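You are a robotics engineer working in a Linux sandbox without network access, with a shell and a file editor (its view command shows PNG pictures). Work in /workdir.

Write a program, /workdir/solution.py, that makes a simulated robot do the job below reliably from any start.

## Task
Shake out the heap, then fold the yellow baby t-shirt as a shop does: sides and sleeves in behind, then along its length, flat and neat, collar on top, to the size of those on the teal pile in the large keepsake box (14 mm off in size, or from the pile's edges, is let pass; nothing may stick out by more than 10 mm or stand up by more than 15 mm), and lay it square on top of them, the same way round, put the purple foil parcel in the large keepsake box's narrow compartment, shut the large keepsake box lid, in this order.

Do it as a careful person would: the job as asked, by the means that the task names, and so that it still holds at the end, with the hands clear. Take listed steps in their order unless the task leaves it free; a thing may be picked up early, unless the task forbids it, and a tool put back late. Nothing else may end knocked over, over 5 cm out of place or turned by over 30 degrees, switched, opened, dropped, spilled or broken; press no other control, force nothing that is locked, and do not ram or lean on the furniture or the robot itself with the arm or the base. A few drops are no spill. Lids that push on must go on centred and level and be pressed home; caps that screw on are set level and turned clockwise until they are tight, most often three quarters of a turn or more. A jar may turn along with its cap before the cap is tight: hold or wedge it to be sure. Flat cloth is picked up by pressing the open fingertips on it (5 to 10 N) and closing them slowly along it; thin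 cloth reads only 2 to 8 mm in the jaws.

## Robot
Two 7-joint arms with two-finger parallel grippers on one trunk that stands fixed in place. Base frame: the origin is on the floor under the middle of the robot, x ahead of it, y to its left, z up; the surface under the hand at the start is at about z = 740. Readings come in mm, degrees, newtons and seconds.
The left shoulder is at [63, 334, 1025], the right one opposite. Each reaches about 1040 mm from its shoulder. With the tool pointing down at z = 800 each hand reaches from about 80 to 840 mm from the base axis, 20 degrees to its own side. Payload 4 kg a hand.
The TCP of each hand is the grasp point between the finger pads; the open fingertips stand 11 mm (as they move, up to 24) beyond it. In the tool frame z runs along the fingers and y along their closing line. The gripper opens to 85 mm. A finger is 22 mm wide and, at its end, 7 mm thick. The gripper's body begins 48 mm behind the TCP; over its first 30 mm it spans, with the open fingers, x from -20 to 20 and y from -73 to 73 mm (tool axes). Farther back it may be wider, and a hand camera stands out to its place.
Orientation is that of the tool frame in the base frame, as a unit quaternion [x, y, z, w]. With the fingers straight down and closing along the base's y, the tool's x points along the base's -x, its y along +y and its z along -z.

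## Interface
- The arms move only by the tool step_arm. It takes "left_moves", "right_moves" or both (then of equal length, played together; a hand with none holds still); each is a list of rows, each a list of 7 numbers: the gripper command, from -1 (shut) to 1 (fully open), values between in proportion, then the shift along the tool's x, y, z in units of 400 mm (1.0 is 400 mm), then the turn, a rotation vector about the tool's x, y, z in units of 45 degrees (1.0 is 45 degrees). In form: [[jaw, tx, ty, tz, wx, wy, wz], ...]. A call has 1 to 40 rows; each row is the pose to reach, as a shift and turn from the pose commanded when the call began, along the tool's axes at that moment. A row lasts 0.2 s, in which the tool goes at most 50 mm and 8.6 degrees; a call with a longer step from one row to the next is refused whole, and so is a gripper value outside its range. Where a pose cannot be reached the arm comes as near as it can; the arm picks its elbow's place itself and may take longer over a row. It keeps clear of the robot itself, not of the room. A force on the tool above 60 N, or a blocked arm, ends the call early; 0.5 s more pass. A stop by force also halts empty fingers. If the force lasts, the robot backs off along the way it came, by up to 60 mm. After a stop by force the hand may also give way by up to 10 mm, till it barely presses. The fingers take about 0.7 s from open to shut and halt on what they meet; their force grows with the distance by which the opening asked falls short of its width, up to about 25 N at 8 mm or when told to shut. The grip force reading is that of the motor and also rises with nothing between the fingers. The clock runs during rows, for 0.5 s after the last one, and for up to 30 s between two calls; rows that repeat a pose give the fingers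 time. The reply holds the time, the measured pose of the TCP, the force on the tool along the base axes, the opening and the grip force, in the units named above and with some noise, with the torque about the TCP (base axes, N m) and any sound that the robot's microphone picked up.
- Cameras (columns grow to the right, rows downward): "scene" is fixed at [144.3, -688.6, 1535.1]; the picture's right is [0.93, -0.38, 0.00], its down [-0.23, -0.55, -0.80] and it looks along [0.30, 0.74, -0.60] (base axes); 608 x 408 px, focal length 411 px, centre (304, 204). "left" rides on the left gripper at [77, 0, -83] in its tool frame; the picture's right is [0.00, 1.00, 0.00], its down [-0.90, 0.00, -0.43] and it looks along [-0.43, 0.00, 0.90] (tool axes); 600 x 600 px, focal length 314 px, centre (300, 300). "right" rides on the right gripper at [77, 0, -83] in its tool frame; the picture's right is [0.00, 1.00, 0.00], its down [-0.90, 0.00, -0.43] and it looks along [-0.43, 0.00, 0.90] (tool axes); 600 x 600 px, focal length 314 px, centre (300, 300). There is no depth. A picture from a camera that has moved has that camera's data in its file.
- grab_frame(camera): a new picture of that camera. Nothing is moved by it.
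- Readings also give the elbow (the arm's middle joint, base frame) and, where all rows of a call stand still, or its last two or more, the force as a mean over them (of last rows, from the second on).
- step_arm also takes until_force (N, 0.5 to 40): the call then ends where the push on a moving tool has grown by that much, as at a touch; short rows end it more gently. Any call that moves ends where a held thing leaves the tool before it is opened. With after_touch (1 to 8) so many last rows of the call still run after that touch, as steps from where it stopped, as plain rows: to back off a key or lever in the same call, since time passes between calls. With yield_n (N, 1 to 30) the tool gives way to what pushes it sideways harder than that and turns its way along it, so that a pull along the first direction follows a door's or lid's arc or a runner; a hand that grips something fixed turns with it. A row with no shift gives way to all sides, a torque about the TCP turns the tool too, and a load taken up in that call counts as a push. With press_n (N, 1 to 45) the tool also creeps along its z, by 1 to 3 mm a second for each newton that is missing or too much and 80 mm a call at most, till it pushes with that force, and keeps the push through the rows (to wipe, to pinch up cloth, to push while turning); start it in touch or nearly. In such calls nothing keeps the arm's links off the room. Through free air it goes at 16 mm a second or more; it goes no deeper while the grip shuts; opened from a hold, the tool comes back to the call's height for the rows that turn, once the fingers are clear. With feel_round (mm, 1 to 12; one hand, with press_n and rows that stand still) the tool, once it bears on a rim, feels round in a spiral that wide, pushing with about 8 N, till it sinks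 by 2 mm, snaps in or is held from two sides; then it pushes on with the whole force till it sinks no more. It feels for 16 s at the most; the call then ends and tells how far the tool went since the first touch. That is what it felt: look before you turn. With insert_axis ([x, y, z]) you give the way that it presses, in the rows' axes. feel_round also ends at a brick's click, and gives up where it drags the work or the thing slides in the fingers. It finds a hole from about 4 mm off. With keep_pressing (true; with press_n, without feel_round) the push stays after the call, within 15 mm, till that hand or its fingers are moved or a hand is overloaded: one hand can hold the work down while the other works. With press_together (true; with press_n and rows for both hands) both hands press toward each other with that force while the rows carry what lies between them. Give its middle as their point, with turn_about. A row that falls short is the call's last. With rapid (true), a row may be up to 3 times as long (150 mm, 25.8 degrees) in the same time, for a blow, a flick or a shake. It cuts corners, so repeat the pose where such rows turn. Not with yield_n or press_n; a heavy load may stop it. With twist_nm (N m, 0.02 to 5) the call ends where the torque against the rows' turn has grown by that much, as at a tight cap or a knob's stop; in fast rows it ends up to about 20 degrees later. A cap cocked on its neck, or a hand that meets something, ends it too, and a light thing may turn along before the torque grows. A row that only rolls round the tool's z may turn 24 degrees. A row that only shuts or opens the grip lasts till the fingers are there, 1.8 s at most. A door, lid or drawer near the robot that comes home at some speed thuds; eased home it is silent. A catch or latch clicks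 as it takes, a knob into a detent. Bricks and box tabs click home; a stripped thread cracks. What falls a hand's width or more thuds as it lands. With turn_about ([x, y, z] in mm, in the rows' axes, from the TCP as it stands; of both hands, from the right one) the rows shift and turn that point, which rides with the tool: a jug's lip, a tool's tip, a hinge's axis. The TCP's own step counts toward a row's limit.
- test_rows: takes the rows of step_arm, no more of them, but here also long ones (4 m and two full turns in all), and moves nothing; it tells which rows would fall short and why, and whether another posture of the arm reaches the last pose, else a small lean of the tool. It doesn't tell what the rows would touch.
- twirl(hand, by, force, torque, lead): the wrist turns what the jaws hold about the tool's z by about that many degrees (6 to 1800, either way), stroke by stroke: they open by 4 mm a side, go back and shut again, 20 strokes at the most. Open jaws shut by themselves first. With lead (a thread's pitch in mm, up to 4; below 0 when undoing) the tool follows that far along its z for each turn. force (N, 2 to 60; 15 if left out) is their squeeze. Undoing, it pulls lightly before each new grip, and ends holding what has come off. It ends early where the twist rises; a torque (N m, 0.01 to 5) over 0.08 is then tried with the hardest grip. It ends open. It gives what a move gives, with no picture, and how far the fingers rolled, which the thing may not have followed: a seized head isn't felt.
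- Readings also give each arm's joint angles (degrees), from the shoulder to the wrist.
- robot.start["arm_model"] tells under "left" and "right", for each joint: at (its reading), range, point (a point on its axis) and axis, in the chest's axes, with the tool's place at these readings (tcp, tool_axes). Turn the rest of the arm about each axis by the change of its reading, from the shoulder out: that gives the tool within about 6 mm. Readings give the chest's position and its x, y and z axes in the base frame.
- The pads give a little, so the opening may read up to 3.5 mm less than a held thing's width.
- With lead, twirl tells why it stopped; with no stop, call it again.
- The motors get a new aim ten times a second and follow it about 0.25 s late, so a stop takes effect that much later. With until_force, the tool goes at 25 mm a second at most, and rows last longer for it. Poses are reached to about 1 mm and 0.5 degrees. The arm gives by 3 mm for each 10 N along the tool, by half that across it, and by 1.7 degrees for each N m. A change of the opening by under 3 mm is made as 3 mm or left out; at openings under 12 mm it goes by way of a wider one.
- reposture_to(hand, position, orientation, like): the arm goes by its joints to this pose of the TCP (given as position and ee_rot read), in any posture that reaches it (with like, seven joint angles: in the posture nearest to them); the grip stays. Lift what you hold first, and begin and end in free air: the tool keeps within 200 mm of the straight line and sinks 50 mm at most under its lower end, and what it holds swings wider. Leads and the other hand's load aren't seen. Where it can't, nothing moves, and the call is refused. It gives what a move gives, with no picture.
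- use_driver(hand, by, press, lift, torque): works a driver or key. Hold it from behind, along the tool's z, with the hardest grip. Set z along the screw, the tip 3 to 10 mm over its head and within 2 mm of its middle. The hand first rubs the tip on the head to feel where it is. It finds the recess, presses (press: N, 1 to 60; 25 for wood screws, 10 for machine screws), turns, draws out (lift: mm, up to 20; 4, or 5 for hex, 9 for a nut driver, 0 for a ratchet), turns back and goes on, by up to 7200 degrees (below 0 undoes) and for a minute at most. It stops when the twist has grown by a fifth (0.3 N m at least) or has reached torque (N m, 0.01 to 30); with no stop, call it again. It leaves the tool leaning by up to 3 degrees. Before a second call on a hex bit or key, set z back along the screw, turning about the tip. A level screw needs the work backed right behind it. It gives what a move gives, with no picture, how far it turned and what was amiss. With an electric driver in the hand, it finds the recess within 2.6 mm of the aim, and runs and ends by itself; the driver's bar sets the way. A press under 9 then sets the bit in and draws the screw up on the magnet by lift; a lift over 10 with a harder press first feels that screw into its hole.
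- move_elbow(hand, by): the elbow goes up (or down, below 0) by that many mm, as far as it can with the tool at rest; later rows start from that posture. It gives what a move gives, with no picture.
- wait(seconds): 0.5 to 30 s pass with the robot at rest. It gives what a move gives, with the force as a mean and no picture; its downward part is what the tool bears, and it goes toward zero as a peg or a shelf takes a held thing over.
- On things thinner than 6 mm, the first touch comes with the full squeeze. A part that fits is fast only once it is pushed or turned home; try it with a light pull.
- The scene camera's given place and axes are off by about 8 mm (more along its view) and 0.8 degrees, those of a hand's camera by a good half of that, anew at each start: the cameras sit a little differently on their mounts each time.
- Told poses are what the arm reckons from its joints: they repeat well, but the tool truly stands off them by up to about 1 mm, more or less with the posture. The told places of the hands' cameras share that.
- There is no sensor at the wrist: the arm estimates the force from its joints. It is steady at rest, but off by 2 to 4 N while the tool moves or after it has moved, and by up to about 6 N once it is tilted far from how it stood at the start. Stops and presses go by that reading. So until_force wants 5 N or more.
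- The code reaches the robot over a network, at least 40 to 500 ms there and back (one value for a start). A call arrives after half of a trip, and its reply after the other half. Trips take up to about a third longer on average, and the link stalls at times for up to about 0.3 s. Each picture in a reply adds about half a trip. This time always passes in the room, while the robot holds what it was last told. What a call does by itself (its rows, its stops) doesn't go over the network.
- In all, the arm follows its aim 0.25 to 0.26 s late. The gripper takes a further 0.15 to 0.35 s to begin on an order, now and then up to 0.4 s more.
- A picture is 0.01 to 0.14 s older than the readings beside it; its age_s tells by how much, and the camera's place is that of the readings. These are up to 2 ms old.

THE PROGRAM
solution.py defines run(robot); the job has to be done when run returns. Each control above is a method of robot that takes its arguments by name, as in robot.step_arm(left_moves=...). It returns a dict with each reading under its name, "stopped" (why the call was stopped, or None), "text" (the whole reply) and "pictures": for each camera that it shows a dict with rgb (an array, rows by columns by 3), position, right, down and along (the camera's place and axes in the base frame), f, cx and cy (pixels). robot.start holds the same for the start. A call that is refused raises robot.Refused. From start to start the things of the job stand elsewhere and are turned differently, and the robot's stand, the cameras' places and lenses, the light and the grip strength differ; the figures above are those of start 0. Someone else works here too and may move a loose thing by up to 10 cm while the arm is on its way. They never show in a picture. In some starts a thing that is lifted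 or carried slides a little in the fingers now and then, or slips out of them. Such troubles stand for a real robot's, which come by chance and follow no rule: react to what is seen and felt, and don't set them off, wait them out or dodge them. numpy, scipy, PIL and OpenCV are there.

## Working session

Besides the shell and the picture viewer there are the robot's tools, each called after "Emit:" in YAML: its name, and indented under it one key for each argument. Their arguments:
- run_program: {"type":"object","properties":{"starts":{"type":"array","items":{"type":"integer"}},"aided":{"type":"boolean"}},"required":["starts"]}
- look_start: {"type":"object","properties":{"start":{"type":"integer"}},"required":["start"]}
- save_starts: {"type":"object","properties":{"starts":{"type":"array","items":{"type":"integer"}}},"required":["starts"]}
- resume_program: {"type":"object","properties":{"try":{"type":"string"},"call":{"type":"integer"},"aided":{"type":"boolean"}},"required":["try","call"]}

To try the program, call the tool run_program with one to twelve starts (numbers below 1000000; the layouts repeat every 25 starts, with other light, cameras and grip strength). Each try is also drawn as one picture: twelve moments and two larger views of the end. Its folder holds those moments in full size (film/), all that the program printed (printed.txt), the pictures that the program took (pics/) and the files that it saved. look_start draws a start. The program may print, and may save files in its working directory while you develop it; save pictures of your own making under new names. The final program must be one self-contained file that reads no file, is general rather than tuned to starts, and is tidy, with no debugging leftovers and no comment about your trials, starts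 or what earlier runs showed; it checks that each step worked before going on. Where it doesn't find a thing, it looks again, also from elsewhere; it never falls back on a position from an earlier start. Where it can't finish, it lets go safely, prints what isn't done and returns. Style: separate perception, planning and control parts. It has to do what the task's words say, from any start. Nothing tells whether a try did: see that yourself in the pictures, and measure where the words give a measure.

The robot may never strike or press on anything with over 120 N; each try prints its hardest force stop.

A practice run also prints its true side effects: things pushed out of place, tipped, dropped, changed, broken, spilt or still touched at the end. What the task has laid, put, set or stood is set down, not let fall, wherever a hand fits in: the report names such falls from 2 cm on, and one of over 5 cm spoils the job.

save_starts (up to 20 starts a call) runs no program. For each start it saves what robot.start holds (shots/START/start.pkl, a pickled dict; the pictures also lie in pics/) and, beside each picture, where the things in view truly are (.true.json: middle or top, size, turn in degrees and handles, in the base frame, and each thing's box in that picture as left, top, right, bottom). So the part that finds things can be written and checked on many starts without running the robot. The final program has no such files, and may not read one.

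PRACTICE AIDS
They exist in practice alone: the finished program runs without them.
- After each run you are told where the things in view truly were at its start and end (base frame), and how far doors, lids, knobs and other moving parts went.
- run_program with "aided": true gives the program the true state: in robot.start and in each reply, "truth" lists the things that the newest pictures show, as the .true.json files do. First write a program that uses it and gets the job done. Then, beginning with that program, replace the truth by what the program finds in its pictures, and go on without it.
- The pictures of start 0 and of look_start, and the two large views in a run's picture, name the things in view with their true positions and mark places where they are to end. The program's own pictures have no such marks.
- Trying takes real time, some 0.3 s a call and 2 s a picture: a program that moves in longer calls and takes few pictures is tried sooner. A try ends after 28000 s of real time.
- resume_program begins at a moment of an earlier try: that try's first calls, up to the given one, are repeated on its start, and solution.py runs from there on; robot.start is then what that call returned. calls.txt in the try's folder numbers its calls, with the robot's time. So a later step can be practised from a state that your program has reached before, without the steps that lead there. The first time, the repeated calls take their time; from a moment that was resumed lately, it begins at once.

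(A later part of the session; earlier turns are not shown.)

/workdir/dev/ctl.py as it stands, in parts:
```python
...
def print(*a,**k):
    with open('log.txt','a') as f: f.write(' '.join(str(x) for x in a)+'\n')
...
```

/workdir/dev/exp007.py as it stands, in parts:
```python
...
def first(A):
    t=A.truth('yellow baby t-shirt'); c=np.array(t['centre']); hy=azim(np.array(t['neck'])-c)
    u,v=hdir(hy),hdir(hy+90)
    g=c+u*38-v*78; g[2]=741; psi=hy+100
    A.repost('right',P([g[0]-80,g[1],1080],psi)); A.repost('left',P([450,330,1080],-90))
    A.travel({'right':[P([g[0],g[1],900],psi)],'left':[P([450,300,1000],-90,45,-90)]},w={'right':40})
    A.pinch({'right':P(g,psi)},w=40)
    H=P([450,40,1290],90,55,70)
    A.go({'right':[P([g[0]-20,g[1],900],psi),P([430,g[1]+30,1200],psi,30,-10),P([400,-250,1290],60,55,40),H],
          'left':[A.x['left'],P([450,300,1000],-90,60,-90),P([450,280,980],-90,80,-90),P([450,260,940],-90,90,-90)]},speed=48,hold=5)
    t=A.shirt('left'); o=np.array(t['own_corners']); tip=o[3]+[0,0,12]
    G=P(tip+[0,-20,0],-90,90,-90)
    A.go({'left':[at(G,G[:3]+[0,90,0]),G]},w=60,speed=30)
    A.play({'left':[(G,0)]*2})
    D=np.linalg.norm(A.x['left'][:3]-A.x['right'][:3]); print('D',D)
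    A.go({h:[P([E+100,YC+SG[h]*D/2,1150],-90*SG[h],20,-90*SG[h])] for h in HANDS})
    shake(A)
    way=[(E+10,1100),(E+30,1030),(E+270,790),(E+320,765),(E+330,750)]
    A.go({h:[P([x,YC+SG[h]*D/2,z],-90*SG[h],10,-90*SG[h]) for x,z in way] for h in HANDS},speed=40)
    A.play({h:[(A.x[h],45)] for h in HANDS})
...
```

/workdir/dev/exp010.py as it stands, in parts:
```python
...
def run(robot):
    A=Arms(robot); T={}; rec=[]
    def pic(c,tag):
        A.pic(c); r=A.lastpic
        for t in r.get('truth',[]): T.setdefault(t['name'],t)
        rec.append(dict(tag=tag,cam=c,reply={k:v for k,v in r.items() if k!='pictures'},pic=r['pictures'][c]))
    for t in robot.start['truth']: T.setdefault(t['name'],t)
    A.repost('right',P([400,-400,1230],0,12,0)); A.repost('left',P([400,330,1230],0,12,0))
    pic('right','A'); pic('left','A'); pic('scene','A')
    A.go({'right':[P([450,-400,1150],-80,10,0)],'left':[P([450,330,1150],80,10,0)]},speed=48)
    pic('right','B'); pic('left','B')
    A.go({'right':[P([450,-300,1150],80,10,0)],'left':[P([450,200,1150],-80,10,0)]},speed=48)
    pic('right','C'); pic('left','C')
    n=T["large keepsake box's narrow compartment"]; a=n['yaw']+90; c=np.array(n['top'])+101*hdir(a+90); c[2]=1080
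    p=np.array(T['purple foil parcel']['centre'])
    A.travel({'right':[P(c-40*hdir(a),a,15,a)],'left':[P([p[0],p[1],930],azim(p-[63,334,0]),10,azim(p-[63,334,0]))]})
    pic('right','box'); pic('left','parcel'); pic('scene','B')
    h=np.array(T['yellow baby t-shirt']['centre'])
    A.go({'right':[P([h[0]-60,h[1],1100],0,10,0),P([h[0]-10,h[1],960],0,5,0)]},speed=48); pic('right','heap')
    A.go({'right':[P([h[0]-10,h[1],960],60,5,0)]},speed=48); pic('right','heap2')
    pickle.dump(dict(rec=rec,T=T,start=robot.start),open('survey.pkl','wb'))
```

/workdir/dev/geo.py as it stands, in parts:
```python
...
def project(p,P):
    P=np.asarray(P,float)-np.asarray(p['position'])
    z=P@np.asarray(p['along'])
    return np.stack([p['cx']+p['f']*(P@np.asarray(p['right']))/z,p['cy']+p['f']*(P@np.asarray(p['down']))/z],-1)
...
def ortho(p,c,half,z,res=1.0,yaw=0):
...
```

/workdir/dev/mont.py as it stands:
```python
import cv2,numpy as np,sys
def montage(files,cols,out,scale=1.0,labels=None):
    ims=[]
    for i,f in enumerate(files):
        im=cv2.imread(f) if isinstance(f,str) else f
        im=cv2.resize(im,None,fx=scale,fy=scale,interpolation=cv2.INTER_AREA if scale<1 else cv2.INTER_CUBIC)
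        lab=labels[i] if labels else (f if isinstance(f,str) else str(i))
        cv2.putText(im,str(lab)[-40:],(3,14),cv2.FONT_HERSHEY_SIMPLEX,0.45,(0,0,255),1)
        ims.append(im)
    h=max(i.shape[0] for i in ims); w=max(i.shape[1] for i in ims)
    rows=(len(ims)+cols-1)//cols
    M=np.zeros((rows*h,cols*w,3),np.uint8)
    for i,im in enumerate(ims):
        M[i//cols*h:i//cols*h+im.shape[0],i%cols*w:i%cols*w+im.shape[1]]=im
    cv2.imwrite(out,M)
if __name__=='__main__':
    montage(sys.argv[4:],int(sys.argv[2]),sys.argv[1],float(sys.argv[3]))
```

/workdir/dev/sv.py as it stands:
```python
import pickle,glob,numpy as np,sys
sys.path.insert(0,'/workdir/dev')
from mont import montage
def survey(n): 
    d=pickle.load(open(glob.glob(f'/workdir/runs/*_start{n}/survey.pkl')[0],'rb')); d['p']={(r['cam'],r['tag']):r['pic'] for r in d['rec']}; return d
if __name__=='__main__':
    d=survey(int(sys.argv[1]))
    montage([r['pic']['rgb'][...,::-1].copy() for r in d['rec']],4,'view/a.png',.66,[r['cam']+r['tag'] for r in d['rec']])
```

View /workdir/view/a.png

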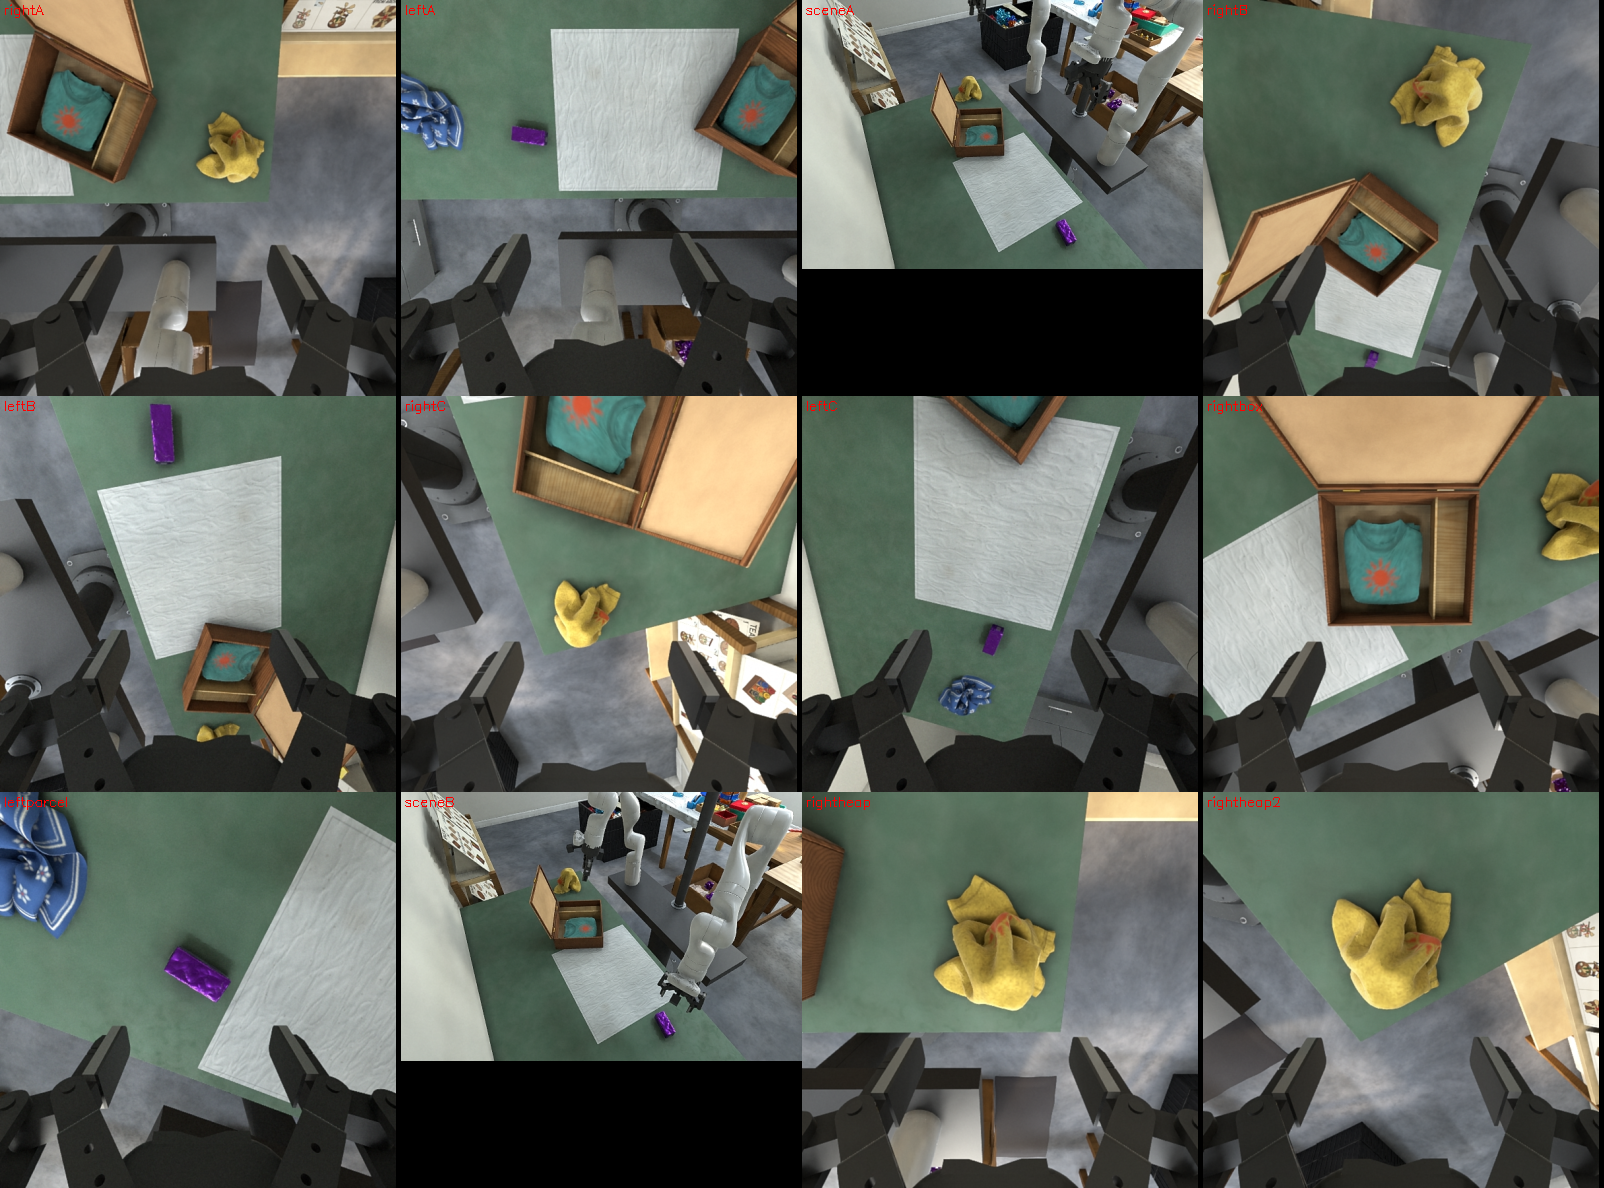

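```bash
cd /workdir; cat > dev/t6.py <<'EOF'
from sv import *; from geo import *
ims=[]
for n,key in [(1000,'heap'),(1000,'heap2'),(1000,'A'),(1000,'B'),(1005,'heap'),(1005,'heap2'),(1011,'heap'),(1011,'B')]:
    d=survey(n); t=d['T']['yellow baby t-shirt']; c=np.array(t['centre'])
    im=ortho(d['p']['right',key],c,150,742,res=.75)
    hy=np.arctan2(*(np.array(t['neck'])-c)[1::-1]); u=np.array([np.cos(hy),np.sin(hy),0]); v=np.array([-u[1],u[0],0])
    for i,q in enumerate(t['own_corners']+[t['neck'],c+38*u-78*v]):
        px=(int((150-(q[1]-c[1]))/.75),int((150-(q[0]-c[0]))/.75)); cv2.circle(im,px,3,(255,0,0),-1); cv2.putText(im,'hhssng'[i],px,0,.5,(0,0,0))
    ims.append(im)
montage(ims,4,'view/a.png',1)
EOF
python3 dev/t6.py
```

```text
(no output)
```

View /workdir/view/a.png

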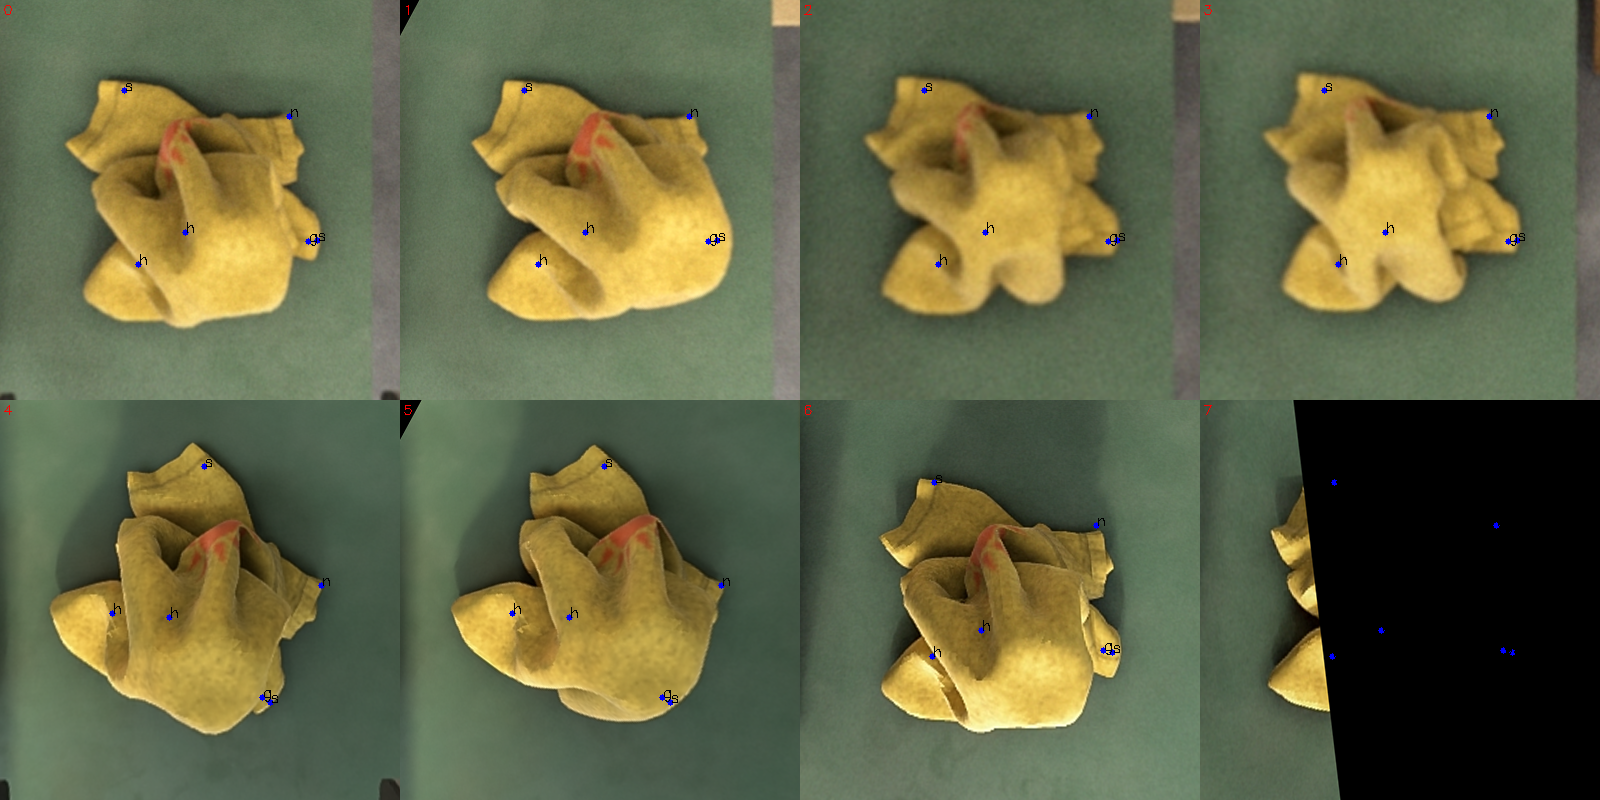

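```bash
cd /workdir; sed -n 1,42p dev/exp005.py | cut -c1-200; for d in runs/005_start*; do echo $d $(grep -h "shirt" $d/log.txt $d/printed.txt 2>/dev/null | grep own_corners | head -2 | sed -E "s/.*'own_corners': (\[\[.*\]\]), 'lies_open': ([0-9.]+).*/\1 \2/; s/\.0//g; s/ //g"); done
```

```text
import sys,os; sys.path.insert(0,'/workdir/dev')
from ctl import *
def run(robot):
    A=Arms(robot); V=startno()//25
    EDGE,YC=345,100
    t=A.truth('yellow baby t-shirt'); c=np.array(t['centre']); hy=azim(np.array(t['neck'])-c)
    u,v=hdir(hy),hdir(hy+90)
    g=c+u*2+v*92; g[2]=741
    psi=hy+20-90
    A.repost('right',P([g[0]-80,g[1],1080],psi))
    A.repost('left',P([450,330,1080],-90))
    A.travel({'right':[P([g[0],g[1],900],psi)],'left':[P([450,300,1000],-90,45,-90)]},w={'right':40})
    A.pinch({'right':P(g,psi)},w=40)
    A.pic('right')
    H=P([470,40,1290],90,55,70)
    A.go({'right':[P([g[0]-20,g[1],900],psi),P([450,g[1]+30,1200],psi+80,30,-10),P([430,-250,1290],30,55,40),H],
          'left':[A.x['left'],P([470,300,1000],-90,60,-90),P([470,280,980],-90,80,-90),P([470,260,940],-90,90,-90)]},speed=48,hold=5)
    t=A.shirt('left'); A.pic('scene'); t=A.shirt('left')
    o=np.array(t['own_corners']); tip=o[2]+[0,0,18]
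    depth=[18,28,10][V%3]
    G=P(tip+[0,-depth,0],-90,90,-90)
    A.go({'left':[at(G,G[:3]+[0,90,0])]},w=60); A.shirt('left')
    A.go({'left':[G]},speed=25); A.shirt('left')
    A.play({'left':[(G,0)]*2}); A.shirt('left')
    D=np.linalg.norm(A.x['left'][:3]-A.x['right'][:3]); print('D',D)
    D+=[0,-15][V//3%2]
    x0=EDGE+40
    L=P([x0,YC+D/2,1150],-90,20,-90); R=P([x0,YC-D/2,1150],90,20,90)
    mid={h:(A.x[h]+X)/2 for h,X in (('left',L),('right',R))}
    A.go({'left':[mid['left'],L],'right':[mid['right'],R]},hold=2)
    A.shirt('scene'); A.shirt('left')
    sh=[(0,0,-60),(0,0,40),(0,0,-60),(0,0,40),(0,0,-60),(0,0,0),(0,0,0)] if V%2 else [(50,0,0),(50,0,0),(-50,0,0),(50,0,0),(-50,0,0),(50,0,0),(0,0,0),(0,0,0)]
    A.play({h:[(at(X,X[:3]+d),0) for d in sh] for h,X in (('left',L),('right',R))},rapid=True)
    A.shirt('scene')
    if V<6: way=[(EDGE-40,1100),(EDGE-40,980),(EDGE+60,860),(EDGE+200,800),(EDGE+340,765),(EDGE+350,750)]
    else: way=[(EDGE-10,1100),(EDGE+10,1030),(EDGE+270,790),(EDGE+340,765),(EDGE+350,750)]
    A.go({'left':[P([x,YC+D/2,z],-90,20,-90) for x,z in way],'right':[P([x,YC-D/2,z],90,25,60) for x,z in way]},speed=35)
    A.shirt('scene')
    A.play({h:[(A.x[h],45)] for h in HANDS})
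    A.go({h:[up(A.x[h],60)] for h in HANDS})
    A.travel({'left':[P([600,YC+100,1100],-90),P([EDGE+190,YC,1120],0,0,0)+[0,0,0,0,20,0]],'right':[P([500,-150,1100],90),P([400,-350,1100],90)]},w=85)
    A.shirt('left'); A.shirt('scene')
runs/005_start104 [[455,129,1081],[467,20,943],[496,91,957],[471,46,1288]]0.15 [[457,128,1081],[473,7,944],[492,83,956],[471,45,1288]]0.15
runs/005_start129 [[437,117,1081],[483,8,942],[477,90,951],[470,42,1289]]0.16 [[432,113,1081],[485,16,941],[475,96,952],[470,42,1289]]0.16
runs/005_start154 [[464,135,1081],[469,10,939],[489,85,950],[470,39,1287]]0.15 [[466,138,1081],[459,24,938],[493,91,950],[470,39,1287]]0.15
runs/005_start179 [[464,127,1080],[466,16,943],[503,88,955],[471,46,1285]]0.16 [[464,126,1079],[471,7,944],[498,79,954],[471,46,1285]]0.15
runs/005_start204 [[416,103,1074],[496,11,935],[464,79,946],[471,42,1287]]0.15 [[416,106,1075],[496,17,935],[464,89,947],[471,42,1287]]0.15
runs/005_start229 [[502,123,1080],[451,21,942],[506,78,955],[471,42,1286]]0.15 [[502,120,1079],[454,14,942],[510,68,954],[471,42,1286]]0.15
runs/005_start254 [[459,134,1083],[474,1,944],[488,81,956],[471,43,1287]]0.16 [[469,137,1083],[467,20,942],[497,89,957],[471,43,1287]]0.15
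runs/005_start279 [[478,127,1076],[468,-4,941],[503,80,952],[472,45,1285]]0.16 [[482,127,1076],[466,14,940],[502,87,953],[472,45,1285]]0.15
runs/005_start29 [[463,132,1081],[465,14,941],[489,82,952],[468,36,1292]]0.15 [[466,133,1082],[463,12,941],[493,79,952],[468,36,1292]]0.15
runs/005_start4 [[424,114,1078],[487,22,939],[478,95,949],[471,41,1285]]0.15 [[422,111,1078],[490,16,940],[469,86,949],[471,41,1285]]0.15
runs/005_start54 [[417,107,1075],[493,18,937],[475,82,950],[468,36,1292]]0.15 [[418,108,1076],[497,16,937],[469,80,950],[468,36,1292]]0.15
runs/005_start79 [[409,77,1072],[510,30,934],[454,85,946],[470,42,1288]]0.15 [[408,74,1072],[508,18,935],[446,68,946],[470,42,1288]]0.15
```

```bash
cd /workdir; cat > dev/t7.py <<'EOF'
import glob,sys,cv2; sys.path.insert(0,'/workdir/dev')
from mont import montage
ims=[];lab=[]
for d in sorted(glob.glob('runs/005_start*')):
    f=sorted(glob.glob(d+'/pics/*_left.png'))[-1]; ims.append(cv2.imread(f)[60:400,90:510]); lab.append(d[5:])
for d in sorted(glob.glob('runs/006_start*'))+sorted(glob.glob('runs/007_start*')):
    f=sorted(glob.glob(d+'/pics/*_left.png')); f=[x for x in f if 15<int(x.split('/')[-1][:3])<26][0]; ims.append(cv2.imread(f)[60:400,90:510]); lab.append(d[5:])
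montage(ims,6,'view/a.png',.6,lab)
EOF
python3 dev/t7.py
```

```text
Traceback (most recent call last):
  File "/workdir/dev/t7.py", line 7, in <module>
    f=sorted(glob.glob(d+'/pics/*_left.png')); f=[x for x in f if 15<int(x.split('/')[-1][:3])<26][0]; ims.append(cv2.imread(f)[60:400,90:510]); lab.append(d[5:])
                                                 ~~~~~~~~~~~~~~~~~~~~~~~~~~~~~~~~~~~~~~~~~~~~~~~~~^^^
IndexError: list index out of range
```

View /workdir/view/a.png

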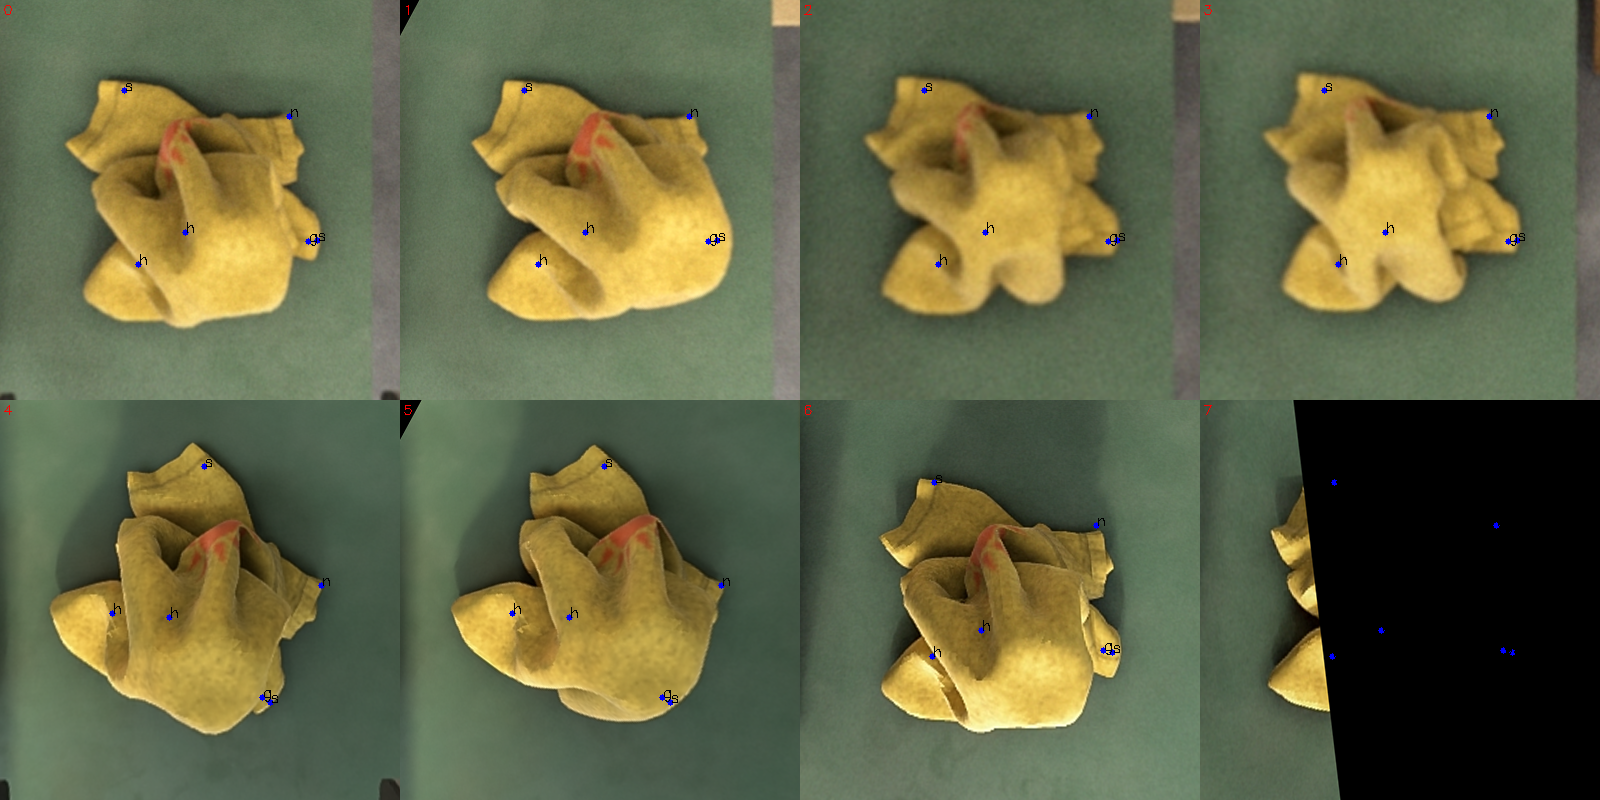

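```bash
cd /workdir; cat > dev/t7.py <<'EOF'
import glob,sys,cv2; sys.path.insert(0,'/workdir/dev')
from mont import montage
ims=[];lab=[]
for d in sorted(glob.glob('runs/005_start*')):
    f=sorted(glob.glob(d+'/pics/*_left.png'))[-1]; ims.append(cv2.imread(f)[60:400,90:510]); lab.append(d[5:])
for d in sorted(glob.glob('runs/007_start*')):
    f=sorted(glob.glob(d+'/pics/*_left.png')); f=[x for x in f if 15<int(x.split('/')[-1][:3])<26]
    if f: ims.append(cv2.imread(f[0])[60:400,90:510]); lab.append(d[5:])
montage(ims,6,'view/a.png',.6,lab)
EOF
python3 dev/t7.py && echo ok
```

```text
ok
```

View /workdir/view/a.png

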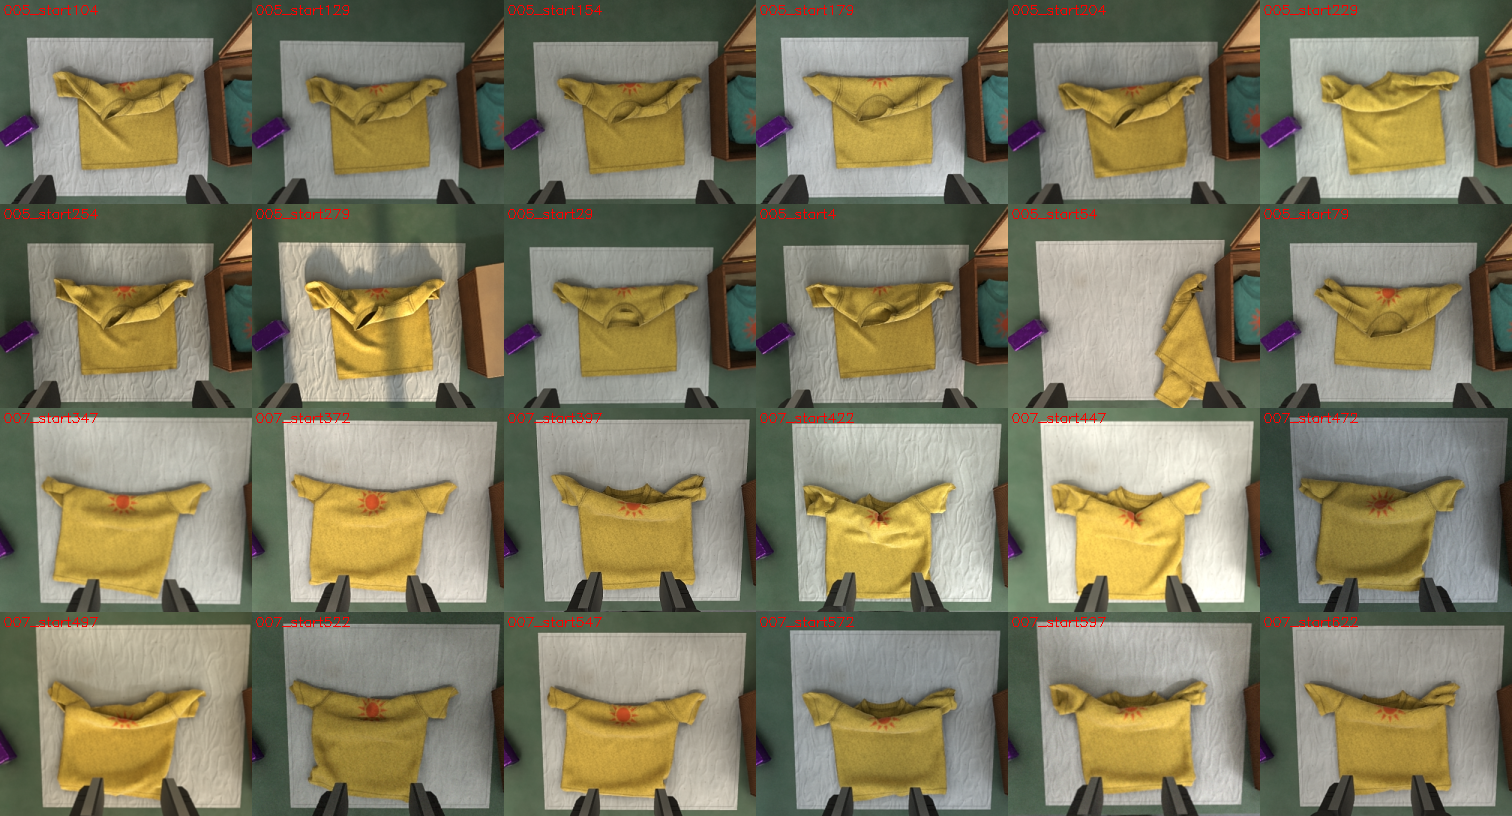

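```bash
cd /workdir; cat > dev/t8.py <<'EOF'
from sv import *; from geo import *
np.set_printoptions(precision=2,suppress=True,linewidth=220)
def hd(a): return np.array([np.cos(np.radians(a)),np.sin(np.radians(a)),0])
def samp(p,P,r=3):
    u,v=project(p,P).astype(int); 
    if not(r<=u<600-r and r<=v<600-r): return np.full(3,np.nan)
    c=np.median(p['rgb'][v-r:v+r+1,u-r:u+r+1].reshape(-1,3),0)+4.; return np.array([np.log(c[0]/c[1]),np.log(c[1]/c[2]),c.max()])
R={}
for n in range(1000,1012):
    d=survey(n); T=d['T']; c=np.array(T['yellow baby t-shirt']['centre']); nar=T["large keepsake box's narrow compartment"]; a=nar['yaw']+90; U,V=hd(a),hd(a+90); b=np.array(nar['top'])+101*V; b[2]=0
    pc=np.array(T['purple foil parcel']['centre'])
    def add(k,cam,tag,P,r=3): R.setdefault(k,[]).append(samp(d['p'][cam,tag],P,r))
    add('yellow','right','heap',c+[-20,-20,60],8); add('table','right','heap',c*[1,1,0]+[170,0,740],8)
    add('tableL','left','parcel',pc+[90,0,-18],8); add('sheet','left','A',pc+[0,-200,-18],8); add('purple','left','parcel',pc+[0,0,18],8)
    add('teal','right','box',b+33*V+10*U+55*V+[0,0,784],5); add('sun','right','box',b+33*V-36*U+[0,0,784],2)
    add('lining','right','box',b+130*U+[0,0,880],6); add('cfloor','right','box',b-101*V+[0,0,746],5); add('rim','right','box',b-117*U+[0,0,824],1); add('wall','right','box',b+113*U+[0,0,805],2)
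for k,v in R.items():
    v=np.array(v); print(k.ljust(7),'r/g',v[:,0]); print('        g/b',v[:,1],' max',np.nanmin(v[:,2]),np.nanmax(v[:,2]))
EOF
python3 dev/t8.py; python3 - <<'EOF'
import sys; sys.path.insert(0,'/workdir/dev')
from sv import *
montage([survey(n)['p']['right','box']['rgb'][40:440,100:500,::-1].copy() for n in range(1000,1012)],4,'/workdir/view/a.png',1)
EOF
```

```text
yellow  r/g [0.16 0.16 0.07 0.14 0.11 0.14 0.16 0.18 0.14 0.17 0.09 0.11]
        g/b [0.74 0.72 0.61 0.73 0.77 0.78 0.84 0.76 0.78 0.83 0.66 0.67]  max 173.0 258.0
table   r/g [-0.18 -0.16 -0.21 -0.23 -0.25 -0.22 -0.21 -0.18 -0.23 -0.12 -0.18 -0.19]
        g/b [0.26 0.18 0.22 0.18 0.21 0.21 0.24 0.22 0.18 0.27 0.26 0.22]  max 80.0 117.0
tableL  r/g [-0.24 -0.18 -0.17 -0.24 -0.18 -0.22 -0.21 -0.2  -0.18 -0.19 -0.17 -0.17]
        g/b [0.25 0.13 0.25 0.17 0.21 0.17 0.25 0.2  0.21 0.23 0.22 0.26]  max 77.0 111.0
sheet   r/g [-0.03  0.01  0.03 -0.04  0.04  0.02  0.01 -0.01  0.06  0.    0.04  0.02]
        g/b [ 0.06 -0.03  0.08  0.01  0.07  0.06  0.07  0.03  0.11  0.06  0.04  0.09]  max 160.0 214.0
purple  r/g [1.21 1.46 1.35 1.3  1.27 1.27 1.29 1.34 1.34 1.42 1.45 1.21]
        g/b [-1.49 -1.78 -1.55 -1.66 -1.53 -1.57 -1.52 -1.64 -1.53 -1.69 -1.69 -1.4 ]  max 77.0 134.0
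teal    r/g [-0.49 -0.52 -0.5  -0.56 -0.55 -0.43 -0.54 -0.49 -0.58 -0.44 -0.46 -0.48]
        g/b [0.13 0.06 0.11 0.04 0.09 0.14 0.11 0.1  0.07 0.14 0.16 0.12]  max 91.0 143.0
sun     r/g [0.88 0.89 0.91 0.84 0.85 0.99 0.88 0.95 0.88 0.96 0.92 0.95]
        g/b [0.52 0.4  0.49 0.42 0.44 0.6  0.53 0.49 0.44 0.54 0.53 0.51]  max 142.0 227.0
lining  r/g [0.2  0.23 0.06 0.19 0.08 0.   0.21 0.22 0.19 0.28 0.01 0.19]
        g/b [0.33 0.3  0.23 0.3  0.27 0.17 0.38 0.28 0.34 0.4  0.25 0.33]  max 168.0 259.0
cfloor  r/g [0.23 0.23 0.21 0.2  0.16 0.34 0.19 0.23 0.18 0.26 0.25 0.24]
        g/b [0.46 0.41 0.43 0.42 0.41 0.52 0.44 0.44 0.39 0.48 0.51 0.43]  max 129.0 200.0
rim     r/g [ 0.35 -0.12  0.49  0.45  0.32  0.43  0.27  0.43  0.28  0.66  0.53  0.5 ]
        g/b [0.37 0.16 0.48 0.5  0.35 0.49 0.3  0.38 0.27 0.79 0.66 0.6 ]  max 60.0 168.0
wall    r/g [0.45 0.45 0.4  0.39 0.41 0.51 0.43 0.48 0.41 0.47 0.5  0.45]
        g/b [0.47 0.45 0.45 0.45 0.48 0.69 0.56 0.46 0.47 0.47 0.53 0.46]  max 91.0 232.0
```

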